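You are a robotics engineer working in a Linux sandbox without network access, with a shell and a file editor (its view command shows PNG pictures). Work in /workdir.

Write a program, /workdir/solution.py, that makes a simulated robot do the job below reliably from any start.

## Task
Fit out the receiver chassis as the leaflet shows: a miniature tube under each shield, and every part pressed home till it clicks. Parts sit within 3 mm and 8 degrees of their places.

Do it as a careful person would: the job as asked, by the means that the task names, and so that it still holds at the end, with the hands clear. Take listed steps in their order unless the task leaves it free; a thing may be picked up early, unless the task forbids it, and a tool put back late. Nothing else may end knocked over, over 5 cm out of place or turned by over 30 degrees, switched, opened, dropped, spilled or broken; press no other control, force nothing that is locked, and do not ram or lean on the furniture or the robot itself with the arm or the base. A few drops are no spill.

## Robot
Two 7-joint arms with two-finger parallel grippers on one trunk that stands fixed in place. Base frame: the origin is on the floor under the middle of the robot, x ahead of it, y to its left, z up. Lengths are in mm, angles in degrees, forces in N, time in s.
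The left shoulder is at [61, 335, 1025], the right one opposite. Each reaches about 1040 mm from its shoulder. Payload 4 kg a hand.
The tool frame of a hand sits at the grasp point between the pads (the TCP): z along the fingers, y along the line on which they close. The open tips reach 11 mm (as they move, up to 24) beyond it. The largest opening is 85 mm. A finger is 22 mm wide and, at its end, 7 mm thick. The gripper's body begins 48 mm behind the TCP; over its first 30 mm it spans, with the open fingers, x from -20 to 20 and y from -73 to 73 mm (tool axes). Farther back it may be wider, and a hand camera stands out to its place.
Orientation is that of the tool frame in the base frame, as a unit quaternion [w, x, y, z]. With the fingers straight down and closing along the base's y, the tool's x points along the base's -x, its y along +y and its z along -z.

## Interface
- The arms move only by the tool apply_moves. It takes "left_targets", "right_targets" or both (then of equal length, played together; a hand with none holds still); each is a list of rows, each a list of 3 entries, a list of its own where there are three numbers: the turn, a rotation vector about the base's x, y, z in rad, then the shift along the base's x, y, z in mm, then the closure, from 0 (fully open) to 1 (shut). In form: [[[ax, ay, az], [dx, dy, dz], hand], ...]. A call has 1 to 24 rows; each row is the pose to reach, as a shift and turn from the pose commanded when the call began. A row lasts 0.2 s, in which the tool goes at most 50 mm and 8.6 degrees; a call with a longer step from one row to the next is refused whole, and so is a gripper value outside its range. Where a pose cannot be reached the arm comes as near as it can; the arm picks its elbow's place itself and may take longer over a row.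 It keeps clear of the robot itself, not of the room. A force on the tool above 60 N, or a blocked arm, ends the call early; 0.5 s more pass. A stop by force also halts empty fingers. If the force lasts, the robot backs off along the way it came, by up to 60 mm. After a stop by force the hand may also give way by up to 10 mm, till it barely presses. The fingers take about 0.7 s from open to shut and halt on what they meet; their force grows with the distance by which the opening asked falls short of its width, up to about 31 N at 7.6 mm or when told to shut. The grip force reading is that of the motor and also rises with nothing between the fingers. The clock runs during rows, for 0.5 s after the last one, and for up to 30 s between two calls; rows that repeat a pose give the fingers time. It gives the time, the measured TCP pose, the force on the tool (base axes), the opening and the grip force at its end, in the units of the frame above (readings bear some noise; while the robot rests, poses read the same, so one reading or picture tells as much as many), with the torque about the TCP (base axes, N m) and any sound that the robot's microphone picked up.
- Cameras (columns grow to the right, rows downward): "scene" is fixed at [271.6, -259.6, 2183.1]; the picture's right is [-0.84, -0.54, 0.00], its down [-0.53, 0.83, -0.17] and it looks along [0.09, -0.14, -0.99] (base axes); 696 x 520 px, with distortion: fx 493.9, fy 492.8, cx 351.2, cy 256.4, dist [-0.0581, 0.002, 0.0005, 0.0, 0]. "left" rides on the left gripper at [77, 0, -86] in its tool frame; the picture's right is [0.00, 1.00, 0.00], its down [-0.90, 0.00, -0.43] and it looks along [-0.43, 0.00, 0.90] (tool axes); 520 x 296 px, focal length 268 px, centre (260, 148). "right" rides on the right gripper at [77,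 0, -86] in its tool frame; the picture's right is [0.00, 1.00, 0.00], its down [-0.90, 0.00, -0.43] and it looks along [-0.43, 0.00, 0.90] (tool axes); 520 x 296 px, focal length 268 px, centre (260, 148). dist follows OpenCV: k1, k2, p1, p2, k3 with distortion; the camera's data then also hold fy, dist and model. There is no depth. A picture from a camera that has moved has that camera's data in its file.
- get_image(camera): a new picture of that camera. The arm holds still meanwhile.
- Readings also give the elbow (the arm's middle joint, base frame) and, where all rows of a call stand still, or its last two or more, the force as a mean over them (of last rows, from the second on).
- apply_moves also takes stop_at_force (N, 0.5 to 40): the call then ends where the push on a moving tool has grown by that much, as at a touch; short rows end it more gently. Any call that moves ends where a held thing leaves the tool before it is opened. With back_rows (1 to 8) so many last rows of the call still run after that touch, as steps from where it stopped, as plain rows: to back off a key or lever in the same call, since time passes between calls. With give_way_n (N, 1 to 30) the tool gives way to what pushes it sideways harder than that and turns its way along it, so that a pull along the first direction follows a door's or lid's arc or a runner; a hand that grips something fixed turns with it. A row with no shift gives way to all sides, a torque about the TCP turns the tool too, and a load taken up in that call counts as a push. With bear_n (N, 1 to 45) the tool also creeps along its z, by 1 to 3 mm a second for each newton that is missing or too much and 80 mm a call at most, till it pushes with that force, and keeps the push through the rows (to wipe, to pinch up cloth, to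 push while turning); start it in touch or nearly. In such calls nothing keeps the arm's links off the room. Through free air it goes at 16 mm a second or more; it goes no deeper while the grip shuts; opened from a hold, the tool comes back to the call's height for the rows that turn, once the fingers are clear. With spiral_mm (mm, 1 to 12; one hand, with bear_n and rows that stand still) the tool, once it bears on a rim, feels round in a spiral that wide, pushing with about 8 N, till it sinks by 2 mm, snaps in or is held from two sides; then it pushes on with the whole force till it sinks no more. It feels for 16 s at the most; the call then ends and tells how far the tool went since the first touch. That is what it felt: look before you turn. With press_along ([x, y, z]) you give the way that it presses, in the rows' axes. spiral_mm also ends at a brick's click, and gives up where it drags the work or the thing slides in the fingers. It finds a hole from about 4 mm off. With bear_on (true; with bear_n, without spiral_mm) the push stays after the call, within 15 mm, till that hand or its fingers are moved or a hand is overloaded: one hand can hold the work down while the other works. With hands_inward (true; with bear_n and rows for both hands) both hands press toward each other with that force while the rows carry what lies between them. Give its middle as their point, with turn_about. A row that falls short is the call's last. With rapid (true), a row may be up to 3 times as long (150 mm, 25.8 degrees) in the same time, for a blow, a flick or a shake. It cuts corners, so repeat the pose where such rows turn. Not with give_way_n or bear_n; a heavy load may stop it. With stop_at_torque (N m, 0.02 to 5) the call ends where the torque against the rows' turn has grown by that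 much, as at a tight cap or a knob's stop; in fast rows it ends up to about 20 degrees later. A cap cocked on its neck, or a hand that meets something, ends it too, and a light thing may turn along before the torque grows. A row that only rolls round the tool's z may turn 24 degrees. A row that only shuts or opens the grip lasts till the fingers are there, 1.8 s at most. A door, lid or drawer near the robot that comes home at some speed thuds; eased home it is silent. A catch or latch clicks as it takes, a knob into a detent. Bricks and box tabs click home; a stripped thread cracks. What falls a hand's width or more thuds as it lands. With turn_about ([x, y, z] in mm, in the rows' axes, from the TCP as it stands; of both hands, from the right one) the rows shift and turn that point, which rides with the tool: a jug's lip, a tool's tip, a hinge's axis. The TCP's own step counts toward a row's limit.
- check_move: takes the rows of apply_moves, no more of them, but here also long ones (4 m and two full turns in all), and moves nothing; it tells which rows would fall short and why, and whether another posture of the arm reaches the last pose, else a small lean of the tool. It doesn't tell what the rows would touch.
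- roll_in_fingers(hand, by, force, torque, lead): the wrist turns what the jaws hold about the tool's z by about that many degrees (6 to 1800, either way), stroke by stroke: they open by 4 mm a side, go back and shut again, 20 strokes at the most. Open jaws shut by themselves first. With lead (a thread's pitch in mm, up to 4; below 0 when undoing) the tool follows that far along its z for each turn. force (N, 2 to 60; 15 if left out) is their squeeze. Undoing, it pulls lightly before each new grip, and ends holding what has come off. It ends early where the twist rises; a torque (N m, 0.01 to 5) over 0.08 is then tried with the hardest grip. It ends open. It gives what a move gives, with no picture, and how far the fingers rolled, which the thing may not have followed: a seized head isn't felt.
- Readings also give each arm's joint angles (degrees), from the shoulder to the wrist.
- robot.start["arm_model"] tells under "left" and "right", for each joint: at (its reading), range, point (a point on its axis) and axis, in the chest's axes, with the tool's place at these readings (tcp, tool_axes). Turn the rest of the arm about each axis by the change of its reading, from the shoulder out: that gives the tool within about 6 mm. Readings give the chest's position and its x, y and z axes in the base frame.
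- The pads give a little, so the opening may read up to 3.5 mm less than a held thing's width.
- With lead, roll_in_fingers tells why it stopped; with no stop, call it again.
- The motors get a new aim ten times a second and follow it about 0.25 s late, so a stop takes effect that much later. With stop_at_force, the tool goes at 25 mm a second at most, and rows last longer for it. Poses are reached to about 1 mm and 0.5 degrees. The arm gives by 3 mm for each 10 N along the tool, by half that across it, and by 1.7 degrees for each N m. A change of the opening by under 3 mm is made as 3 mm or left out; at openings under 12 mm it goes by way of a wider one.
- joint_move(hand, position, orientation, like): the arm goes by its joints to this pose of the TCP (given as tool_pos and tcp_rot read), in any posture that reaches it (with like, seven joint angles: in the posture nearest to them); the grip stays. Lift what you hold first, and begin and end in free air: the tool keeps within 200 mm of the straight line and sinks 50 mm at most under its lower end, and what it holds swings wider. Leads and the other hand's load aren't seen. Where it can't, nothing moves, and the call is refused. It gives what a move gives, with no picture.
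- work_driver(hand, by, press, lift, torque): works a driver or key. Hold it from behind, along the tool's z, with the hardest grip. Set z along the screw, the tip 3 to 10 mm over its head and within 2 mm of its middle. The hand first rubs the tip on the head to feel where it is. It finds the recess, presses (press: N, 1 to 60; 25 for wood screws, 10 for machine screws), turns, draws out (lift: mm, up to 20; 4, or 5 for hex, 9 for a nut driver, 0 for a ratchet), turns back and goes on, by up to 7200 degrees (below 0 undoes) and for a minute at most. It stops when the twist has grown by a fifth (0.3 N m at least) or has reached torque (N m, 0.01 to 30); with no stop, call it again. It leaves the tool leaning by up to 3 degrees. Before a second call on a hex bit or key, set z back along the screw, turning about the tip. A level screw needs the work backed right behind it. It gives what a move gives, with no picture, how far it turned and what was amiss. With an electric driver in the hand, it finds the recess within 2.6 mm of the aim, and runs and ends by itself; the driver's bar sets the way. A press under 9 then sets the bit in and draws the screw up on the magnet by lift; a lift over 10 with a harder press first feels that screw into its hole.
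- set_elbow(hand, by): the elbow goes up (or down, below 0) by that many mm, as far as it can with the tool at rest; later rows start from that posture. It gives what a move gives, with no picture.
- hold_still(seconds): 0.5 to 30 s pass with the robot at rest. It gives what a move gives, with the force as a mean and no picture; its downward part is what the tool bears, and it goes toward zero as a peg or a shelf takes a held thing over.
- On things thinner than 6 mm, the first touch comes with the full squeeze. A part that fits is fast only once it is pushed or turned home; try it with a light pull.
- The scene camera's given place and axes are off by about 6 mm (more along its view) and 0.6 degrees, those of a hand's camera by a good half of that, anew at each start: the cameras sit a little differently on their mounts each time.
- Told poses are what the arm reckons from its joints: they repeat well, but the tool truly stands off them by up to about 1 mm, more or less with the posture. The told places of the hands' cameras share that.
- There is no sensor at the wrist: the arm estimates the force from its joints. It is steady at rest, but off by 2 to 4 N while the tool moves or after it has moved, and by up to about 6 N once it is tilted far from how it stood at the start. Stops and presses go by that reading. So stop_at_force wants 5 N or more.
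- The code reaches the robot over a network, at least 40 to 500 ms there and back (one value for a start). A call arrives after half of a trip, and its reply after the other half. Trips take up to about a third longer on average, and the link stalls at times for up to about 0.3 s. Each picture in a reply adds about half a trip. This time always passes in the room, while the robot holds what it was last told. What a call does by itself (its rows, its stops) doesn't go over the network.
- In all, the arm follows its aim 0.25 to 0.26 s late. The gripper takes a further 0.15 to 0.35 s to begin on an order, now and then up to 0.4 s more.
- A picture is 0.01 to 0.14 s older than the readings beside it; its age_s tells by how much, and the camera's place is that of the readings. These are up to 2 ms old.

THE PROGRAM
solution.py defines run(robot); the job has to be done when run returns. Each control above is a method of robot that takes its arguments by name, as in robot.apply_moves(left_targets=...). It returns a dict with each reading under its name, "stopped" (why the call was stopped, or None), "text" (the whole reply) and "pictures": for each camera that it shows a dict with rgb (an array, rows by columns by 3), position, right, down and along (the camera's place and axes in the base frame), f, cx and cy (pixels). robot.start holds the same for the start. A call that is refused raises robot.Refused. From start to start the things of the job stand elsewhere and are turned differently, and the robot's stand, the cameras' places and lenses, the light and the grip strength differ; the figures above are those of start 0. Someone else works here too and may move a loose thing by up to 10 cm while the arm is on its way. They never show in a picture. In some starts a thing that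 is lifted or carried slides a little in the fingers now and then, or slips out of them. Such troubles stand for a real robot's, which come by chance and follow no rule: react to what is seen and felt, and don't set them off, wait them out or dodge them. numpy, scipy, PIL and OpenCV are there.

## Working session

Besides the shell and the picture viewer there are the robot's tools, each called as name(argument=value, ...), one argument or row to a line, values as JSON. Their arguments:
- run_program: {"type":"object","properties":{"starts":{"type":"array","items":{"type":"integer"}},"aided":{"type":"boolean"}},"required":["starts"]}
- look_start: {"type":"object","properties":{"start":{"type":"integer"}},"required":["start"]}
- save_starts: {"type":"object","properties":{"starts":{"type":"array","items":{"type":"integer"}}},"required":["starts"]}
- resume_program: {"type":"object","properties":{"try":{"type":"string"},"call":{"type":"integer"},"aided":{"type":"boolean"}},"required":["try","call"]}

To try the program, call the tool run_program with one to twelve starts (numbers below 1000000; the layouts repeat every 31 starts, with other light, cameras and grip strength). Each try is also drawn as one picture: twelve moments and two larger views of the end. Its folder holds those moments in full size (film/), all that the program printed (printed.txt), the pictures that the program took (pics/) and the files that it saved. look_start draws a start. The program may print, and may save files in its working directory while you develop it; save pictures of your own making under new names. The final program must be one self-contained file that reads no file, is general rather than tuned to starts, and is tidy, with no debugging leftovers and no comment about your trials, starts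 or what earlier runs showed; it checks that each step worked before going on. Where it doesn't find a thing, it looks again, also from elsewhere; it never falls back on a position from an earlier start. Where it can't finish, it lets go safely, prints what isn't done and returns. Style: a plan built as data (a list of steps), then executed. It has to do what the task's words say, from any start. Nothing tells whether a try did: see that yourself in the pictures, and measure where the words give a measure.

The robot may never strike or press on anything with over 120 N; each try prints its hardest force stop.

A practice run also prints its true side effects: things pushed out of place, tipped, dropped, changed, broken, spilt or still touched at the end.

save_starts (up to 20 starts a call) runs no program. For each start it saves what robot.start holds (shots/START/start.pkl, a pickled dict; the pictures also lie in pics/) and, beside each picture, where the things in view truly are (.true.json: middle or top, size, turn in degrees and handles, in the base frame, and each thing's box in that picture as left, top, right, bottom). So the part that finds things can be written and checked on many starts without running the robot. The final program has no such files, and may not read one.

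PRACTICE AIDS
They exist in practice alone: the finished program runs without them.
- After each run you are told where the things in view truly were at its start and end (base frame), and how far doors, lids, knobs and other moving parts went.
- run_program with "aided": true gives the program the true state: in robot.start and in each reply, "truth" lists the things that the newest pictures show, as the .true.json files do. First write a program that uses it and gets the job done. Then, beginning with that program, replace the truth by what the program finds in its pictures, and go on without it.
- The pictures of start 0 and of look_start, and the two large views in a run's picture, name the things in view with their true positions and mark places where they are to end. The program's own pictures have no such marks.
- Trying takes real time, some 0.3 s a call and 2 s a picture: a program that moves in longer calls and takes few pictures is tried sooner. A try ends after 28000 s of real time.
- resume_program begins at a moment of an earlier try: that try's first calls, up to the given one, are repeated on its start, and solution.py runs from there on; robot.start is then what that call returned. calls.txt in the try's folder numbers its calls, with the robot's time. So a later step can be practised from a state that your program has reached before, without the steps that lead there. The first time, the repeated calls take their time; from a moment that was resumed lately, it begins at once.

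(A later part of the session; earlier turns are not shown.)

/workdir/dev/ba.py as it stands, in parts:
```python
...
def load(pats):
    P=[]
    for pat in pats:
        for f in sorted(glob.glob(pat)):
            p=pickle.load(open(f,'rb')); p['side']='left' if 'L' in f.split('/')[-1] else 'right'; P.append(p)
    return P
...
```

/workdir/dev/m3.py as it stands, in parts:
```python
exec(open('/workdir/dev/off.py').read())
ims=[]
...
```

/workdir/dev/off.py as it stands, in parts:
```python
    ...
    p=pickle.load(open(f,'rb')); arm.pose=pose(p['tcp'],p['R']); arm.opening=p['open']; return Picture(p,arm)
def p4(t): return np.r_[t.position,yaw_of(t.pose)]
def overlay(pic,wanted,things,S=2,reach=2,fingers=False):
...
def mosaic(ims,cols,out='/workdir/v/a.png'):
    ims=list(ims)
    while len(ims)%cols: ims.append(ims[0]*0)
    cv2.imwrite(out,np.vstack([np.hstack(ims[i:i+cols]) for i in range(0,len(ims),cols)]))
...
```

run_program(
  starts=[90,91,92,93,94,95,96,97,98,99,100,101],
)

```text
start 90: the program ran to its end; ended at 610 s after 442 calls; force stops 0; side effects: none; picture: runs/023_start90/film.png
truly, at the start (base frame, mm): filter capacitor middle [789.0, -406.0, 784.0], turned -90.0 degrees; tall glass tube middle [784.0, 142.0, 793.0], turned -90.0 degrees; short glass tube middle [789.0, -456.0, 782.0], turned -90.0 degrees; black metal tube middle [783.0, 92.0, 776.0], turned -90.0 degrees; red metal tube middle [731.0, 93.0, 776.0], turned -90.0 degrees; miniature tube middle [628.0, 144.0, 775.0], turned -90.0 degrees; tube shield middle [627.0, 94.0, 783.0], turned -90.0 degrees; miniature tube middle [679.0, 93.0, 775.0], turned -90.0 degrees; tube shield middle [680.0, 143.0, 783.0], turned -90.0 degrees; miniature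 tube middle [633.0, -456.0, 775.0], turned -90.0 degrees; tube shield middle [633.0, -406.0, 783.0], turned -90.0 degrees; miniature tube middle [685.0, -406.0, 775.0], turned -90.0 degrees; tube shield middle [685.0, -456.0, 783.0], turned -90.0 degrees; red coil can middle [737.0, -406.0, 777.0], turned -90.0 degrees; yellow coil can middle [732.0, 143.0, 777.0], turned -90.0 degrees; green coil can middle [737.0, -456.0, 777.0], turned -90.0 degrees
truly, at the end (base frame, mm): filter capacitor middle [712.0, -113.0, 821.0], turned -91.0 degrees; tall glass tube middle [712.0, -160.0, 830.0], turned -87.0 degrees; short glass tube middle [712.0, -207.0, 819.0], turned -90.0 degrees; black metal tube middle [712.0, -253.0, 813.0], turned -90.0 degrees; red metal tube middle [712.0, -299.0, 813.0], turned -90.0 degrees; miniature tube middle [656.0, -121.0, 815.0], turned -89.0 degrees; tube shield middle [656.0, -33.0, 816.0], turned -90.0 degrees; miniature tube middle [656.0, -33.0, 815.0], turned -90.0 degrees; tube shield middle [656.0, -121.0, 816.0], turned -90.0 degrees; miniature tube middle [656.0, -297.0, 815.0], turned -90.0 degrees; tube shield middle [656.0, -209.0, 816.0], turned -90.0 degrees; miniature tube middle [656.0, -209.0, 815.0], turned -90.0 degrees; tube shield middle [656.0, -297.0, 816.0], turned -90.0 degrees; red coil can middle [656.0, -77.0, 813.0], turned -90.0 degrees; yellow coil can middle [656.0, -165.0, 813.0], turned -89.0 degrees; green coil can middle [656.0, -253.0, 813.0], turned -90.0 degrees

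start 91: the program ran to its end; ended at 587 s after 441 calls; force stops 0; side effects: none; picture: runs/023_start91/film.png
truly, at the start (base frame, mm): filter capacitor middle [777.0, -417.0, 784.0], turned -101.0 degrees; tall glass tube middle [803.0, 139.0, 793.0], turned -90.0 degrees; short glass tube middle [768.0, -466.0, 782.0], turned -101.0 degrees; black metal tube middle [803.0, 89.0, 776.0], turned -90.0 degrees; red metal tube middle [751.0, 89.0, 776.0], turned -90.0 degrees; miniature tube middle [647.0, 140.0, 775.0], turned -90.0 degrees; tube shield middle [647.0, 90.0, 783.0], turned -90.0 degrees; miniature tube middle [699.0, 89.0, 775.0], turned -90.0 degrees; tube shield middle [699.0, 139.0, 783.0], turned -90.0 degrees; miniature tube middle [614.0, -436.0, 775.0], turned -101.0 degrees; tube shield middle [624.0, -387.0, 783.0], turned -101.0 degrees; miniature tube middle [675.0, -397.0, 775.0], turned -101.0 degrees; tube shield middle [665.0, -446.0, 783.0], turned -101.0 degrees; red coil can middle [726.0, -407.0, 777.0], turned -101.0 degrees; yellow coil can middle [751.0, 139.0, 777.0], turned -90.0 degrees; green coil can middle [717.0, -456.0, 777.0], turned -101.0 degrees
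truly, at the end (base frame, mm): filter capacitor middle [712.0, -114.0, 822.0], turned -91.0 degrees; tall glass tube middle [712.0, -160.0, 830.0], turned -90.0 degrees; short glass tube middle [712.0, -207.0, 819.0], turned -90.0 degrees; black metal tube middle [712.0, -253.0, 813.0], turned -90.0 degrees; red metal tube middle [712.0, -299.0, 813.0], turned -90.0 degrees; miniature tube middle [656.0, -121.0, 815.0], turned -90.0 degrees; tube shield middle [656.0, -33.0, 816.0], turned -90.0 degrees; miniature tube middle [656.0, -33.0, 815.0], turned -90.0 degrees; tube shield middle [656.0, -121.0, 816.0], turned -90.0 degrees; miniature tube middle [656.0, -297.0, 815.0], turned -90.0 degrees; tube shield middle [656.0, -209.0, 816.0], turned -90.0 degrees; miniature tube middle [656.0, -209.0, 815.0], turned -90.0 degrees; tube shield middle [656.0, -297.0, 816.0], turned -90.0 degrees; red coil can middle [656.0, -77.0, 813.0], turned -90.0 degrees; yellow coil can middle [656.0, -165.0, 813.0], turned -90.0 degrees; green coil can middle [656.0, -253.0, 813.0], turned -90.0 degrees

start 92: the program ran to its end; ended at 649 s after 436 calls; force stops 0; side effects: none; picture: runs/023_start92/film.png
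truly, at the start (base frame, mm): filter capacitor middle [763.0, -422.0, 784.0], turned -102.0 degrees; tall glass tube middle [785.0, 131.0, 793.0], turned -82.0 degrees; short glass tube middle [752.0, -471.0, 782.0], turned -102.0 degrees; black metal tube middle [792.0, 81.0, 776.0], turned -82.0 degrees; red metal tube middle [741.0, 74.0, 776.0], turned -82.0 degrees; miniature tube middle [631.0, 110.0, 775.0], turned -82.0 degrees; tube shield middle [638.0, 60.0, 783.0], turned -82.0 degrees; miniature tube middle [689.0, 67.0, 775.0], turned -82.0 degrees; tube shield middle [682.0, 117.0, 783.0], turned -82.0 degrees; miniature tube middle [600.0, -439.0, 775.0], turned -102.0 degrees; tube shield middle [610.0, -390.0, 783.0], turned -102.0 degrees; miniature tube middle [661.0, -401.0, 775.0], turned -102.0 degrees; tube shield middle [651.0, -450.0, 783.0], turned -102.0 degrees; red coil can middle [712.0, -411.0, 777.0], turned -102.0 degrees; yellow coil can middle [734.0, 124.0, 777.0], turned -82.0 degrees; green coil can middle [702.0, -460.0, 777.0], turned -102.0 degrees
truly, at the end (base frame, mm): filter capacitor middle [712.0, -113.0, 821.0], turned -91.0 degrees; tall glass tube middle [712.0, -160.0, 830.0], turned -90.0 degrees; short glass tube middle [712.0, -207.0, 819.0], turned -90.0 degrees; black metal tube middle [712.0, -253.0, 813.0], turned -87.0 degrees; red metal tube middle [712.0, -299.0, 813.0], turned -89.0 degrees; miniature tube middle [656.0, -121.0, 815.0], turned -91.0 degrees; tube shield middle [656.0, -33.0, 816.0], turned -90.0 degrees; miniature tube middle [656.0, -33.0, 815.0], turned -90.0 degrees; tube shield middle [656.0, -121.0, 816.0], turned -90.0 degrees; miniature tube middle [656.0, -297.0, 815.0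], turned -90.0 degrees; tube shield middle [656.0, -209.0, 816.0], turned -90.0 degrees; miniature tube middle [656.0, -209.0, 815.0], turned -90.0 degrees; tube shield middle [656.0, -297.0, 816.0], turned -90.0 degrees; red coil can middle [656.0, -77.0, 813.0], turned -90.0 degrees; yellow coil can middle [656.0, -165.0, 813.0], turned -89.0 degrees; green coil can middle [656.0, -253.0, 813.0], turned -90.0 degrees

start 93: the program ran to its end; ended at 598 s after 438 calls; force stops 0; side effects: none; picture: runs/023_start93/film.png
truly, at the start (base frame, mm): filter capacitor middle [782.0, -393.0, 784.0], turned -92.0 degrees; tall glass tube middle [802.0, 130.0, 793.0], turned -93.0 degrees; short glass tube middle [780.0, -443.0, 782.0], turned -92.0 degrees; black metal tube middle [799.0, 80.0, 776.0], turned -93.0 degrees; red metal tube middle [747.0, 83.0, 776.0], turned -93.0 degrees; miniature tube middle [646.0, 138.0, 775.0], turned -93.0 degrees; tube shield middle [643.0, 88.0, 783.0], turned -93.0 degrees; miniature tube middle [695.0, 85.0, 775.0], turned -93.0 degrees; tube shield middle [698.0, 135.0, 783.0], turned -93.0 degrees; miniature tube middle [624.0, -436.0, 775.0], turned -92.0 degrees; tube shield middle [626.0, -386.0, 783.0], turned -92.0 degrees; miniature tube middle [678.0, -388.0, 775.0], turned -92.0 degrees; tube shield middle [676.0, -438.0, 783.0], turned -92.0 degrees; red coil can middle [730.0, -391.0, 777.0], turned -92.0 degrees; yellow coil can middle [750.0, 132.0, 777.0], turned -93.0 degrees; green coil can middle [728.0, -441.0, 777.0], turned -92.0 degrees
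truly, at the end (base frame, mm): filter capacitor middle [712.0, -113.0, 821.0], turned -91.0 degrees; tall glass tube middle [712.0, -160.0, 830.0], turned -90.0 degrees; short glass tube middle [712.0, -207.0, 819.0], turned -90.0 degrees; black metal tube middle [712.0, -253.0, 813.0], turned -90.0 degrees; red metal tube middle [712.0, -299.0, 813.0], turned -90.0 degrees; miniature tube middle [656.0, -121.0, 815.0], turned -89.0 degrees; tube shield middle [656.0, -33.0, 816.0], turned -90.0 degrees; miniature tube middle [656.0, -33.0, 815.0], turned -90.0 degrees; tube shield middle [656.0, -121.0, 816.0], turned -90.0 degrees; miniature tube middle [656.0, -297.0, 815.0], turned -90.0 degrees; tube shield middle [656.0, -209.0, 816.0], turned -90.0 degrees; miniature tube middle [656.0, -209.0, 815.0], turned -90.0 degrees; tube shield middle [656.0, -297.0, 816.0], turned -90.0 degrees; red coil can middle [656.0, -77.0, 813.0], turned -90.0 degrees; yellow coil can middle [656.0, -165.0, 813.0], turned -89.0 degrees; green coil can middle [656.0, -253.0, 813.0], turned -90.0 degrees

start 94: the program ran to its end; ended at 718 s after 437 calls; force stops 0; side effects: none; picture: runs/023_start94/film.png
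truly, at the start (base frame, mm): filter capacitor middle [785.0, -427.0, 784.0], turned -94.0 degrees; tall glass tube middle [785.0, 93.0, 793.0], turned -102.0 degrees; short glass tube middle [781.0, -477.0, 782.0], turned -94.0 degrees; black metal tube middle [774.0, 44.0, 776.0], turned -102.0 degrees; red metal tube middle [723.0, 55.0, 776.0], turned -102.0 degrees; miniature tube middle [632.0, 126.0, 775.0], turned -102.0 degrees; tube shield middle [621.0, 78.0, 783.0], turned -102.0 degrees; miniature tube middle [672.0, 66.0, 775.0], turned -102.0 degrees; tube shield middle [683.0, 115.0, 783.0], turned -102.0 degrees; miniature tube middle [626.0, -465.0, 775.0], turned -94.0 degrees; tube shield middle [629.0, -415.0, 783.0], turned -94.0 degrees; miniature tube middle [681.0, -419.0, 775.0], turned -94.0 degrees; tube shield middle [678.0, -469.0, 783.0], turned -94.0 degrees; red coil can middle [733.0, -423.0, 777.0], turned -94.0 degrees; yellow coil can middle [734.0, 104.0, 777.0], turned -102.0 degrees; green coil can middle [729.0, -473.0, 777.0], turned -94.0 degrees
truly, at the end (base frame, mm): filter capacitor middle [712.0, -113.0, 821.0], turned -90.0 degrees; tall glass tube middle [712.0, -160.0, 830.0], turned -90.0 degrees; short glass tube middle [712.0, -207.0, 819.0], turned -90.0 degrees; black metal tube middle [712.0, -253.0, 813.0], turned -90.0 degrees; red metal tube middle [712.0, -299.0, 813.0], turned -90.0 degrees; miniature tube middle [656.0, -121.0, 815.0], turned -89.0 degrees; tube shield middle [656.0, -33.0, 816.0], turned -90.0 degrees; tube shield middle [656.0, -121.0, 816.0], turned -90.0 degrees; miniature tube middle [656.0, -297.0, 815.0], turned -90.0 degrees; tube shield middle [656.0, -209.0, 816.0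], turned -90.0 degrees; miniature tube middle [656.0, -209.0, 815.0], turned -90.0 degrees; tube shield middle [656.0, -297.0, 816.0], turned -90.0 degrees; red coil can middle [656.0, -77.0, 813.0], turned -90.0 degrees; yellow coil can middle [656.0, -165.0, 813.0], turned -90.0 degrees; green coil can middle [656.0, -253.0, 813.0], turned -90.0 degrees; fluted knob middle [602.0, -255.0, 802.0], turned -89.0 degrees

start 95: the program ran to its end; ended at 633 s after 436 calls; force stops 0; side effects: none; picture: runs/023_start95/film.png
truly, at the start (base frame, mm): filter capacitor middle [749.0, -386.0, 784.0], turned -78.0 degrees; tall glass tube middle [759.0, 138.0, 793.0], turned -85.0 degrees; short glass tube middle [760.0, -435.0, 782.0], turned -78.0 degrees; black metal tube middle [763.0, 88.0, 776.0], turned -85.0 degrees; red metal tube middle [711.0, 83.0, 776.0], turned -85.0 degrees; miniature tube middle [603.0, 124.0, 775.0], turned -85.0 degrees; tube shield middle [607.0, 75.0, 783.0], turned -85.0 degrees; miniature tube middle [659.0, 79.0, 775.0], turned -85.0 degrees; tube shield middle [655.0, 129.0, 783.0], turned -85.0 degrees; miniature tube middle [607.0, -468.0, 775.0], turned -78.0 degrees; tube shield middle [597.0, -419.0, 783.0], turned -78.0 degrees; miniature tube middle [647.0, -408.0, 775.0], turned -78.0 degrees; tube shield middle [658.0, -457.0, 783.0], turned -78.0 degrees; red coil can middle [698.0, -397.0, 777.0], turned -78.0 degrees; yellow coil can middle [707.0, 133.0, 777.0], turned -85.0 degrees; green coil can middle [709.0, -446.0, 777.0], turned -78.0 degrees
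truly, at the end (base frame, mm): filter capacitor middle [712.0, -114.0, 821.0], turned -93.0 degrees; tall glass tube middle [712.0, -160.0, 830.0], turned -90.0 degrees; short glass tube middle [712.0, -207.0, 819.0], turned -90.0 degrees; black metal tube middle [712.0, -253.0, 813.0], turned -90.0 degrees; red metal tube middle [712.0, -299.0, 813.0], turned -91.0 degrees; miniature tube middle [656.0, -121.0, 815.0], turned -90.0 degrees; tube shield middle [656.0, -33.0, 816.0], turned -90.0 degrees; miniature tube middle [656.0, -33.0, 815.0], turned -91.0 degrees; tube shield middle [656.0, -121.0, 816.0], turned -90.0 degrees; miniature tube middle [656.0, -297.0, 815.0], turned -90.0 degrees; tube shield middle [656.0, -209.0, 816.0], turned -90.0 degrees; miniature tube middle [656.0, -209.0, 815.0], turned -89.0 degrees; tube shield middle [656.0, -297.0, 816.0], turned -90.0 degrees; red coil can middle [656.0, -77.0, 813.0], turned -89.0 degrees; yellow coil can middle [656.0, -165.0, 813.0], turned -90.0 degrees; green coil can middle [656.0, -253.0, 813.0], turned -90.0 degrees

start 96: the program ran to its end; ended at 597 s after 436 calls; force stops 0; side effects: none; picture: runs/023_start96/film.png
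truly, at the start (base frame, mm): filter capacitor middle [771.0, -397.0, 784.0], turned -71.0 degrees; tall glass tube middle [758.0, 125.0, 793.0], turned -86.0 degrees; short glass tube middle [788.0, -444.0, 782.0], turned -71.0 degrees; black metal tube middle [761.0, 75.0, 776.0], turned -86.0 degrees; red metal tube middle [710.0, 71.0, 776.0], turned -86.0 degrees; miniature tube middle [602.0, 114.0, 775.0], turned -86.0 degrees; tube shield middle [606.0, 64.0, 783.0], turned -86.0 degrees; miniature tube middle [658.0, 68.0, 775.0], turned -86.0 degrees; tube shield middle [654.0, 118.0, 783.0], turned -86.0 degrees; miniature tube middle [641.0, -496.0, 775.0], turned -71.0 degrees; tube shield middle [624.0, -448.0, 783.0], turned -71.0 degrees; miniature tube middle [673.0, -431.0, 775.0], turned -71.0 degrees; tube shield middle [690.0, -478.0, 783.0], turned -71.0 degrees; red coil can middle [722.0, -414.0, 777.0], turned -71.0 degrees; yellow coil can middle [706.0, 121.0, 777.0], turned -86.0 degrees; green coil can middle [739.0, -461.0, 777.0], turned -71.0 degrees
truly, at the end (base frame, mm): filter capacitor middle [712.0, -113.0, 821.0], turned -90.0 degrees; tall glass tube middle [712.0, -160.0, 830.0], turned -90.0 degrees; short glass tube middle [712.0, -207.0, 819.0], turned -90.0 degrees; black metal tube middle [712.0, -253.0, 813.0], turned -90.0 degrees; red metal tube middle [712.0, -299.0, 813.0], turned -90.0 degrees; miniature tube middle [656.0, -121.0, 815.0], turned -90.0 degrees; tube shield middle [656.0, -33.0, 816.0], turned -90.0 degrees; miniature tube middle [656.0, -33.0, 815.0], turned -90.0 degrees; tube shield middle [656.0, -121.0, 816.0], turned -90.0 degrees; miniature tube middle [656.0, -297.0, 815.0], turned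 -90.0 degrees; tube shield middle [656.0, -209.0, 816.0], turned -90.0 degrees; miniature tube middle [656.0, -209.0, 815.0], turned -90.0 degrees; tube shield middle [656.0, -297.0, 816.0], turned -90.0 degrees; red coil can middle [656.0, -77.0, 813.0], turned -90.0 degrees; yellow coil can middle [656.0, -165.0, 813.0], turned -91.0 degrees; green coil can middle [656.0, -253.0, 813.0], turned -90.0 degrees

start 97: the program ran to its end; ended at 661 s after 474 calls; force stops 0; side effects: none; picture: runs/023_start97/film.png
truly, at the start (base frame, mm): filter capacitor middle [784.0, -404.0, 784.0], turned -76.0 degrees; tall glass tube middle [784.0, 94.0, 793.0], turned -95.0 degrees; short glass tube middle [796.0, -452.0, 782.0], turned -76.0 degrees; black metal tube middle [780.0, 44.0, 776.0], turned -95.0 degrees; red metal tube middle [728.0, 48.0, 776.0], turned -95.0 degrees; miniature tube middle [629.0, 107.0, 775.0], turned -95.0 degrees; tube shield middle [625.0, 57.0, 783.0], turned -95.0 degrees; miniature tube middle [676.0, 52.0, 775.0], turned -95.0 degrees; tube shield middle [680.0, 102.0, 783.0], turned -95.0 degrees; miniature tube middle [645.0, -491.0, 775.0], turned -76.0 degrees; tube shield middle [633.0, -443.0, 783.0], turned -76.0 degrees; miniature tube middle [683.0, -430.0, 775.0], turned -76.0 degrees; tube shield middle [696.0, -478.0, 783.0], turned -76.0 degrees; red coil can middle [734.0, -417.0, 777.0], turned -76.0 degrees; yellow coil can middle [732.0, 98.0, 777.0], turned -95.0 degrees; green coil can middle [746.0, -465.0, 777.0], turned -76.0 degrees
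truly, at the end (base frame, mm): filter capacitor middle [712.0, -114.0, 821.0], turned -90.0 degrees; tall glass tube middle [712.0, -160.0, 830.0], turned -90.0 degrees; short glass tube middle [712.0, -207.0, 819.0], turned -90.0 degrees; black metal tube middle [712.0, -253.0, 813.0], turned -91.0 degrees; red metal tube middle [712.0, -299.0, 813.0], turned -90.0 degrees; miniature tube middle [656.0, -121.0, 815.0], turned -90.0 degrees; tube shield middle [656.0, -33.0, 816.0], turned -90.0 degrees; miniature tube middle [656.0, -33.0, 815.0], turned -90.0 degrees; tube shield middle [656.0, -121.0, 816.0], turned -90.0 degrees; miniature tube middle [656.0, -297.0, 815.0], turned -90.0 degrees; tube shield middle [656.0, -209.0, 816.0], turned -90.0 degrees; miniature tube middle [656.0, -209.0, 815.0], turned -90.0 degrees; tube shield middle [656.0, -297.0, 816.0], turned -90.0 degrees; red coil can middle [656.0, -77.0, 813.0], turned -90.0 degrees; yellow coil can middle [656.0, -165.0, 813.0], turned -90.0 degrees; green coil can middle [656.0, -253.0, 813.0], turned -89.0 degrees

start 98: the program ran to its end; ended at 658 s after 468 calls; force stops 0; side effects: none; picture: runs/023_start98/film.png
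truly, at the start (base frame, mm): filter capacitor middle [796.0, -369.0, 784.0], turned -83.0 degrees; tall glass tube middle [767.0, 103.0, 793.0], turned -87.0 degrees; short glass tube middle [802.0, -419.0, 782.0], turned -83.0 degrees; black metal tube middle [770.0, 53.0, 776.0], turned -87.0 degrees; red metal tube middle [718.0, 50.0, 776.0], turned -87.0 degrees; miniature tube middle [612.0, 94.0, 775.0], turned -87.0 degrees; tube shield middle [614.0, 44.0, 783.0], turned -87.0 degrees; miniature tube middle [666.0, 47.0, 775.0], turned -87.0 degrees; tube shield middle [664.0, 97.0, 783.0], turned -87.0 degrees; miniature tube middle [647.0, -437.0, 775.0], turned -83.0 degrees; tube shield middle [641.0, -387.0, 783.0], turned -83.0 degrees; miniature tube middle [693.0, -381.0, 775.0], turned -83.0 degrees; tube shield middle [698.0, -431.0, 783.0], turned -83.0 degrees; red coil can middle [744.0, -375.0, 777.0], turned -83.0 degrees; yellow coil can middle [715.0, 100.0, 777.0], turned -87.0 degrees; green coil can middle [750.0, -425.0, 777.0], turned -83.0 degrees
truly, at the end (base frame, mm): filter capacitor middle [712.0, -113.0, 821.0], turned -90.0 degrees; tall glass tube middle [712.0, -160.0, 830.0], turned -90.0 degrees; short glass tube middle [712.0, -207.0, 819.0], turned -90.0 degrees; black metal tube middle [712.0, -253.0, 813.0], turned -91.0 degrees; red metal tube middle [712.0, -299.0, 813.0], turned -90.0 degrees; miniature tube middle [656.0, -121.0, 815.0], turned -90.0 degrees; tube shield middle [656.0, -33.0, 816.0], turned -90.0 degrees; miniature tube middle [656.0, -33.0, 815.0], turned -90.0 degrees; tube shield middle [656.0, -121.0, 816.0], turned -90.0 degrees; miniature tube middle [656.0, -297.0, 815.0], turned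 -90.0 degrees; tube shield middle [656.0, -209.0, 816.0], turned -90.0 degrees; miniature tube middle [656.0, -209.0, 815.0], turned -90.0 degrees; tube shield middle [656.0, -297.0, 816.0], turned -90.0 degrees; red coil can middle [656.0, -77.0, 813.0], turned -90.0 degrees; yellow coil can middle [656.0, -165.0, 813.0], turned -90.0 degrees; green coil can middle [656.0, -253.0, 813.0], turned -90.0 degrees

start 99: the program ran to its end; ended at 627 s after 434 calls; force stops 0; side effects: none; picture: runs/023_start99/film.png
truly, at the start (base frame, mm): filter capacitor middle [808.0, -415.0, 784.0], turned -92.0 degrees; tall glass tube middle [766.0, 137.0, 793.0], turned -83.0 degrees; short glass tube middle [806.0, -465.0, 782.0], turned -92.0 degrees; black metal tube middle [772.0, 87.0, 776.0], turned -83.0 degrees; red metal tube middle [720.0, 81.0, 776.0], turned -83.0 degrees; miniature tube middle [611.0, 118.0, 775.0], turned -83.0 degrees; tube shield middle [617.0, 68.0, 783.0], turned -83.0 degrees; miniature tube middle [668.0, 75.0, 775.0], turned -83.0 degrees; tube shield middle [662.0, 124.0, 783.0], turned -83.0 degrees; miniature tube middle [650.0, -460.0, 775.0], turned -92.0 degrees; tube shield middle [652.0, -410.0, 783.0], turned -92.0 degrees; miniature tube middle [704.0, -412.0, 775.0], turned -92.0 degrees; tube shield middle [702.0, -462.0, 783.0], turned -92.0 degrees; red coil can middle [756.0, -413.0, 777.0], turned -92.0 degrees; yellow coil can middle [714.0, 131.0, 777.0], turned -83.0 degrees; green coil can middle [754.0, -463.0, 777.0], turned -92.0 degrees
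truly, at the end (base frame, mm): filter capacitor middle [712.0, -113.0, 821.0], turned -90.0 degrees; tall glass tube middle [712.0, -160.0, 830.0], turned -86.0 degrees; short glass tube middle [712.0, -207.0, 819.0], turned -90.0 degrees; black metal tube middle [712.0, -253.0, 813.0], turned -90.0 degrees; red metal tube middle [712.0, -299.0, 813.0], turned -90.0 degrees; miniature tube middle [656.0, -121.0, 815.0], turned -90.0 degrees; tube shield middle [656.0, -33.0, 816.0], turned -90.0 degrees; miniature tube middle [656.0, -33.0, 815.0], turned -90.0 degrees; tube shield middle [656.0, -121.0, 816.0], turned -90.0 degrees; miniature tube middle [656.0, -297.0, 815.0], turned -90.0 degrees; tube shield middle [656.0, -209.0, 816.0], turned -90.0 degrees; miniature tube middle [656.0, -209.0, 815.0], turned -90.0 degrees; tube shield middle [656.0, -297.0, 816.0], turned -90.0 degrees; red coil can middle [656.0, -77.0, 813.0], turned -90.0 degrees; yellow coil can middle [656.0, -165.0, 813.0], turned -90.0 degrees; green coil can middle [656.0, -253.0, 813.0], turned -90.0 degrees

start 100: the program ran to its end; ended at 698 s after 437 calls; force stops 0; side effects: none; picture: runs/023_start100/film.png
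truly, at the start (base frame, mm): filter capacitor middle [774.0, -400.0, 784.0], turned -78.0 degrees; tall glass tube middle [758.0, 100.0, 793.0], turned -100.0 degrees; short glass tube middle [785.0, -449.0, 782.0], turned -78.0 degrees; black metal tube middle [750.0, 51.0, 776.0], turned -100.0 degrees; red metal tube middle [698.0, 59.0, 776.0], turned -100.0 degrees; miniature tube middle [604.0, 126.0, 775.0], turned -100.0 degrees; tube shield middle [596.0, 77.0, 783.0], turned -100.0 degrees; miniature tube middle [647.0, 68.0, 775.0], turned -100.0 degrees; tube shield middle [655.0, 117.0, 783.0], turned -100.0 degrees; miniature tube middle [633.0, -482.0, 775.0], turned -78.0 degrees; tube shield middle [622.0, -434.0, 783.0], turned -78.0 degrees; miniature tube middle [673.0, -422.0, 775.0], turned -78.0 degrees; tube shield middle [684.0, -471.0, 783.0], turned -78.0 degrees; red coil can middle [724.0, -411.0, 777.0], turned -78.0 degrees; yellow coil can middle [707.0, 109.0, 777.0], turned -100.0 degrees; green coil can middle [734.0, -460.0, 777.0], turned -78.0 degrees
truly, at the end (base frame, mm): filter capacitor middle [712.0, -114.0, 821.0], turned -91.0 degrees; tall glass tube middle [712.0, -160.0, 830.0], turned -90.0 degrees; short glass tube middle [712.0, -207.0, 819.0], turned -90.0 degrees; black metal tube middle [712.0, -253.0, 813.0], turned -91.0 degrees; red metal tube middle [712.0, -299.0, 813.0], turned -90.0 degrees; miniature tube middle [656.0, -121.0, 815.0], turned -90.0 degrees; tube shield middle [656.0, -33.0, 816.0], turned -90.0 degrees; miniature tube middle [656.0, -33.0, 815.0], turned -90.0 degrees; tube shield middle [656.0, -121.0, 816.0], turned -90.0 degrees; miniature tube middle [656.0, -297.0, 815.0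], turned -90.0 degrees; tube shield middle [656.0, -209.0, 816.0], turned -89.0 degrees; miniature tube middle [656.0, -209.0, 815.0], turned -90.0 degrees; tube shield middle [656.0, -297.0, 816.0], turned -90.0 degrees; red coil can middle [656.0, -77.0, 813.0], turned -90.0 degrees; yellow coil can middle [656.0, -165.0, 813.0], turned -90.0 degrees; green coil can middle [656.0, -253.0, 813.0], turned -90.0 degrees

start 101: the program ran to its end; ended at 580 s after 441 calls; force stops 0; side effects: none; picture: runs/023_start101/film.png
truly, at the start (base frame, mm): filter capacitor middle [747.0, -397.0, 784.0], turned -79.0 degrees; tall glass tube middle [806.0, 132.0, 793.0], turned -87.0 degrees; short glass tube middle [757.0, -446.0, 782.0], turned -79.0 degrees; black metal tube middle [808.0, 82.0, 776.0], turned -87.0 degrees; red metal tube middle [756.0, 80.0, 776.0], turned -87.0 degrees; miniature tube middle [650.0, 125.0, 775.0], turned -87.0 degrees; tube shield middle [652.0, 75.0, 783.0], turned -87.0 degrees; miniature tube middle [704.0, 77.0, 775.0], turned -87.0 degrees; tube shield middle [702.0, 127.0, 783.0], turned -87.0 degrees; miniature tube middle [604.0, -476.0, 775.0], turned -79.0 degrees; tube shield middle [594.0, -427.0, 783.0], turned -79.0 degrees; miniature tube middle [645.0, -417.0, 775.0], turned -79.0 degrees; tube shield middle [655.0, -466.0, 783.0], turned -79.0 degrees; red coil can middle [696.0, -407.0, 777.0], turned -79.0 degrees; yellow coil can middle [754.0, 129.0, 777.0], turned -87.0 degrees; green coil can middle [706.0, -456.0, 777.0], turned -79.0 degrees
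truly, at the end (base frame, mm): filter capacitor middle [712.0, -113.0, 821.0], turned -90.0 degrees; tall glass tube middle [712.0, -160.0, 830.0], turned -90.0 degrees; short glass tube middle [712.0, -207.0, 819.0], turned -90.0 degrees; black metal tube middle [712.0, -253.0, 813.0], turned -83.0 degrees; red metal tube middle [712.0, -299.0, 813.0], turned -90.0 degrees; miniature tube middle [656.0, -121.0, 815.0], turned -89.0 degrees; tube shield middle [656.0, -33.0, 816.0], turned -90.0 degrees; miniature tube middle [656.0, -33.0, 815.0], turned -90.0 degrees; tube shield middle [656.0, -121.0, 816.0], turned -90.0 degrees; miniature tube middle [656.0, -297.0, 815.0], turned -90.0 degrees; tube shield middle [656.0, -209.0, 816.0], turned -90.0 degrees; miniature tube middle [656.0, -209.0, 815.0], turned -90.0 degrees; tube shield middle [656.0, -297.0, 816.0], turned -90.0 degrees; red coil can middle [656.0, -77.0, 813.0], turned -90.0 degrees; yellow coil can middle [656.0, -165.0, 813.0], turned -90.0 degrees; green coil can middle [656.0, -253.0, 813.0], turned -90.0 degrees
```

```bash
cd /workdir && ls runs/023_start97 runs/023_start97/film; wc -c runs/023_*/printed.txt; for n in 97 98; do grep -c get_image runs/023_start$n/calls.txt; done; grep -c get_image runs/023_start90/calls.txt; python3 -c "
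import cv2,glob
for f in sorted(glob.glob('runs/023_start97/film/*')): print(f,cv2.imread(f).shape if f.endswith('png') or f.endswith('jpg') else '')"
```

```text
runs/023_start97:
calls.txt
film
film.png
pics
printed.txt
solution.py

runs/023_start97/film:
00_0s.png
01_24s.png
02_66s.png
03_90s.png
04_116s.png
05_169s.png
06_210s.png
07_294s.png
08_365s.png
09_451s.png
10_618s.png
11_661s.png
0 runs/023_start100/printed.txt
0 runs/023_start101/printed.txt
0 runs/023_start90/printed.txt
0 runs/023_start91/printed.txt
0 runs/023_start92/printed.txt
0 runs/023_start93/printed.txt
0 runs/023_start94/printed.txt
0 runs/023_start95/printed.txt
0 runs/023_start96/printed.txt
0 runs/023_start97/printed.txt
0 runs/023_start98/printed.txt
0 runs/023_start99/printed.txt
0 total
58
58
49
runs/023_start97/film/00_0s.png (400, 640, 3)
runs/023_start97/film/01_24s.png (400, 640, 3)
runs/023_start97/film/02_66s.png (400, 640, 3)
runs/023_start97/film/03_90s.png (400, 640, 3)
runs/023_start97/film/04_116s.png (400, 640, 3)
runs/023_start97/film/05_169s.png (400, 640, 3)
runs/023_start97/film/06_210s.png (400, 640, 3)
runs/023_start97/film/07_294s.png (400, 640, 3)
runs/023_start97/film/08_365s.png (400, 640, 3)
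runs/023_start97/film/09_451s.png (400, 640, 3)
runs/023_start97/film/10_618s.png (400, 640, 3)
runs/023_start97/film/11_661s.png (400, 640, 3)
```

```bash
cd /workdir && cat > dev/ends.py <<'EOF'
exec(open('/workdir/dev/off.py').read())
# the chassis at the end, cut from the last scene frame, beside the program's last picture
ims=[]
for d in sys.argv[1:]:
    j=json.load(open(d+'/pics/000_scene.json')); fr=cv2.imread(sorted(glob.glob(d+'/film/*'))[-1])
    s=400/520; ox=(640-696*s)/2
    x,y=np.meshgrid(np.arange(770,550,-0.75),np.arange(10,-340,-0.75),indexing='ij')
    P=np.dstack([x,y,np.full_like(x,808)])-j['position']; u=P@j['right']/(P@j['along']); v=P@j['down']/(P@j['along']); k=1+j['dist'][0]*(u*u+v*v)
    big=cv2.imread(d+'/film.png')[600:1000,:640]
    a=cv2.remap(fr,np.float32((u*k*j['f']+j['cx'])*s+ox-.5),np.float32((v*k*j['fy']+j['cy'])*s-.5),cv2.INTER_CUBIC)
    last=cv2.imread(sorted(glob.glob(d+'/pics/*t.png'))[-1])
    im=np.hstack([cv2.resize(a,(380,240)),cv2.resize(last,(422,240))]); cv2.putText(im,d.split('start')[1],(4,22),0,.8,(0,0,255),2); ims.append(im)
mosaic(ims,2)
EOF
export OMP_NUM_THREADS=1; python3 dev/ends.py runs/023_start9? runs/023_start10?
python3 - <<'EOF'
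import cv2,glob,numpy as np,json
for n in (97,98):
    fs=sorted(glob.glob('/workdir/runs/023_start%d/pics/*t.json'%n))[2:]
    print(n,[ (f.split('/')[-1][:5],[int(v) for v in json.load(open(f))['position']]) for f in fs[11:]])
EOF
```

```text
97 [('059_r', [827, -425, 997]), ('068_r', [748, -145, 997]), ('087_r', [786, 96, 1018]), ('095_r', [715, -157, 1008]), ('111_r', [805, -441, 996]), ('119_r', [724, -197, 990]), ('134_r', [803, 57, 982]), ('142_r', [732, -236, 985]), ('156_r', [755, 73, 978]), ('164_r', [735, -272, 983]), ('180_l', [725, 49, 972]), ('188_l', [702, -32, 968]), ('203_r', [675, 108, 972]), ('211_r', [703, -114, 968]), ('224_r', [749, -415, 957]), ('232_r', [723, -209, 953]), ('245_r', [711, -475, 957]), ('252_r', [723, -298, 953]), ('266_l', [670, 39, 977]), ('274_l', [701, -47, 1018]), ('288_l', [714, 89, 981]), ('295_l', [692, -132, 1022]), ('311_r', [673, -418, 977]), ('319_r', [701, -196, 1018]), ('333_r', [744, -448, 972]), ('340_r', [711, -280, 1014]), ('354_r', [791, -404, 968]), ('361_r', [713, -78, 966]), ('375_r', [748, 96, 981]), ('382_r', [671, -167, 979]), ('396_r', [802, -451, 968]), ('403_r', [714, -254, 965]), ('416_r', [640, 56, 934]), ('423_r', [668, -76, 945]), ('436_r', [643, 116, 933]), ('443_r', [668, -154, 944]), ('457_r', [647, -440, 933]), ('462_r', [651, -456, 1048]), ('465_r', [581, -333, 1028]), ('474_r', [582, -580, 1027]), ('477_r', [560, -417, 1053]), ('480_r', [651, -454, 1057]), ('483_r', [646, -331, 1028]), ('492_r', [646, -577, 1029]), ('495_r', [770, -454, 1027]), ('498_r', [714, -457, 933]), ('505_r', [669, -256, 945])]
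98 [('056_r', [826, -391, 1001]), ('065_r', [740, -137, 1001]), ('083_r', [771, 106, 1019]), ('092_r', [714, -155, 1007]), ('108_r', [811, -407, 996]), ('116_r', [724, -196, 989]), ('132_r', [788, 71, 982]), ('141_r', [731, -235, 986]), ('155_r', [734, 71, 982]), ('163_r', [728, -278, 986]), ('179_l', [714, 50, 973]), ('187_l', [704, -33, 968]), ('202_r', [668, 107, 967]), ('210_r', [712, -109, 962]), ('223_r', [759, -372, 958]), ('231_r', [724, -208, 952]), ('244_r', [714, -428, 958]), ('251_r', [722, -296, 954]), ('264_r', [676, 69, 966]), ('272_r', [720, -11, 1009]), ('288_l', [700, 87, 981]), ('296_l', [692, -132, 1024]), ('313_r', [707, -400, 968]), ('320_r', [720, -229, 1007]), ('334_r', [765, -443, 966]), ('341_r', [719, -317, 1010]), ('355_r', [800, -368, 968]), ('363_r', [713, -77, 966]), ('377_r', [741, 102, 979]), ('385_r', [682, -164, 977]), ('398_r', [807, -418, 968]), ('406_r', [713, -253, 965]), ('419_r', [629, 44, 933]), ('426_r', [668, -74, 945]), ('439_r', [655, -385, 934]), ('444_r', [656, -395, 1045]), ('447_r', [583, -513, 1026]), ('451_r', [539, -315, 1038]), ('459_r', [653, -289, 1026]), ('462_r', [655, -403, 1053]), ('465_r', [648, -520, 1026]), ('469_r', [773, -403, 1026]), ('472_r', [656, -276, 1025]), ('475_r', [705, -355, 934]), ('482_r', [670, -164, 945]), ('496_r', [627, 95, 933]), ('503_r', [669, -254, 944])]
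```

View /workdir/v/a.png

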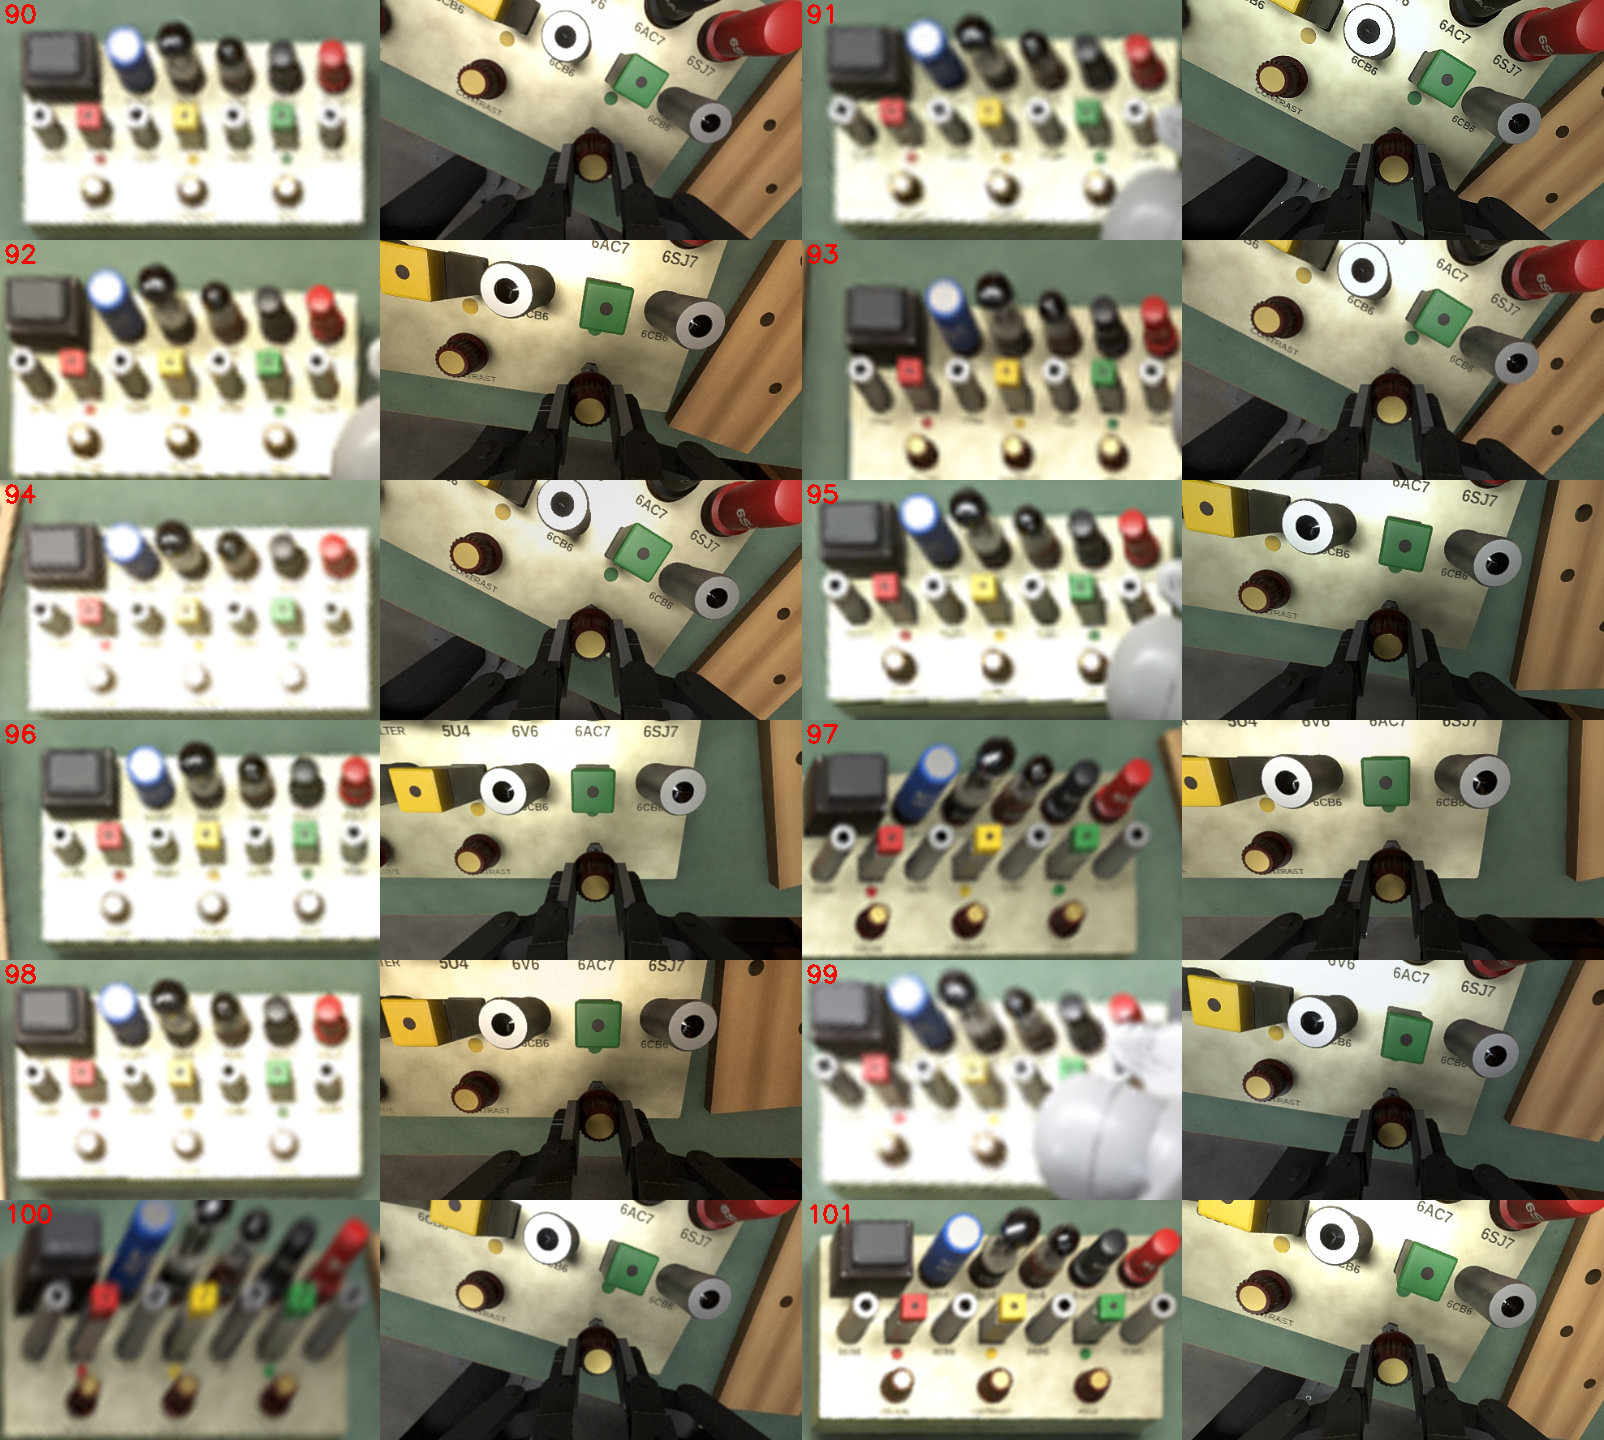

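```bash
cd /workdir && python3 - <<'EOF'
import cv2,numpy as np,glob
r=lambda f: cv2.imread(glob.glob('runs/023_start'+f)[0])
e=r('99/film.png')[618:982,640:]
ims=[r('97/pics/457_r*.png'),r('97/pics/480_r*.png'),r('97/pics/498_r*.png'),r('98/pics/439_r*.png'),r('98/pics/462_r*.png'),r('98/pics/475_r*.png')]
top=np.vstack([np.hstack(ims[:3]),np.hstack(ims[3:])])
e=cv2.resize(e,None,fx=1.5,fy=1.5); pad=np.zeros((e.shape[0],top.shape[1],3),np.uint8); pad[:,:e.shape[1]]=e
cv2.imwrite('v/a.png',np.vstack([top,pad]))
EOF
```

```text
(no output)
```

View /workdir/v/a.png

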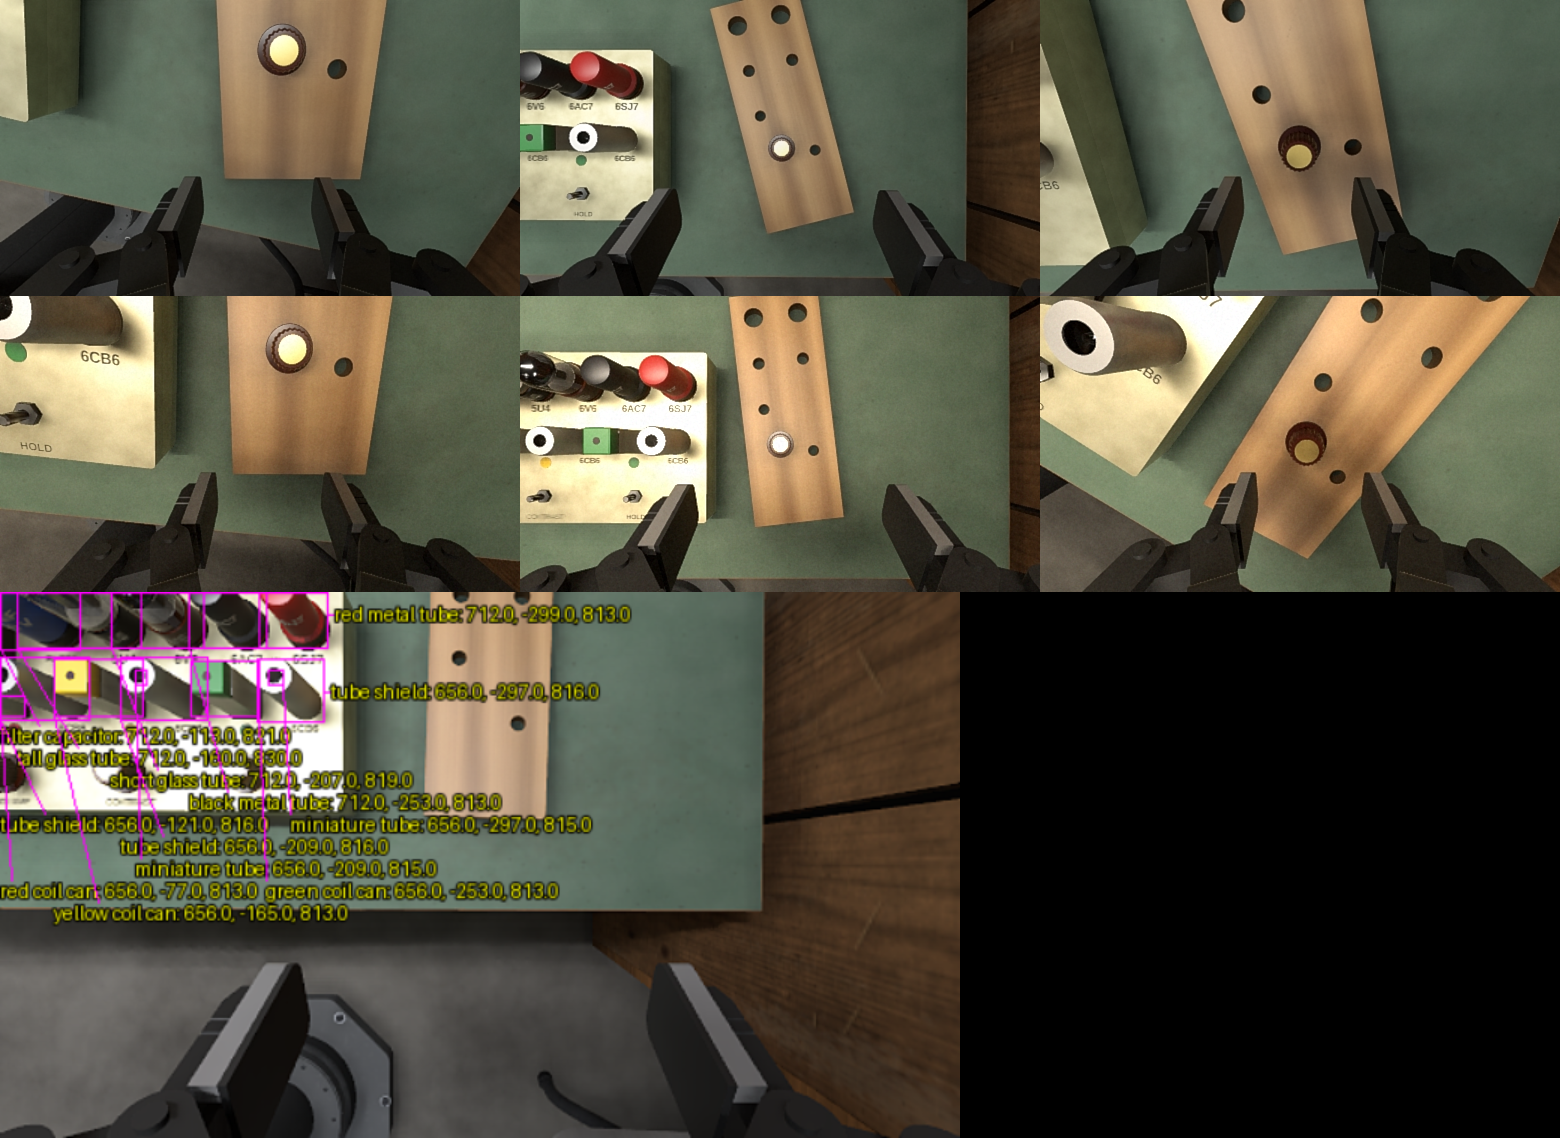

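```bash
cd /workdir && cmp solution.py dev/final_v1.py && echo same && python3 -c "import ast;ast.parse(open('solution.py').read());print('parses')" && grep -nE "open\(|truth|pickle|imwrite|np\.load|np\.save|start [0-9]|trial" solution.py; wc -l solution.py; ls runs | tail -15
```

```text
same
parses
1302 solution.py
022_start87
022_start88
022_start89
023_start100
023_start101
023_start90
023_start91
023_start92
023_start93
023_start94
023_start95
023_start96
023_start97
023_start98
023_start99
```

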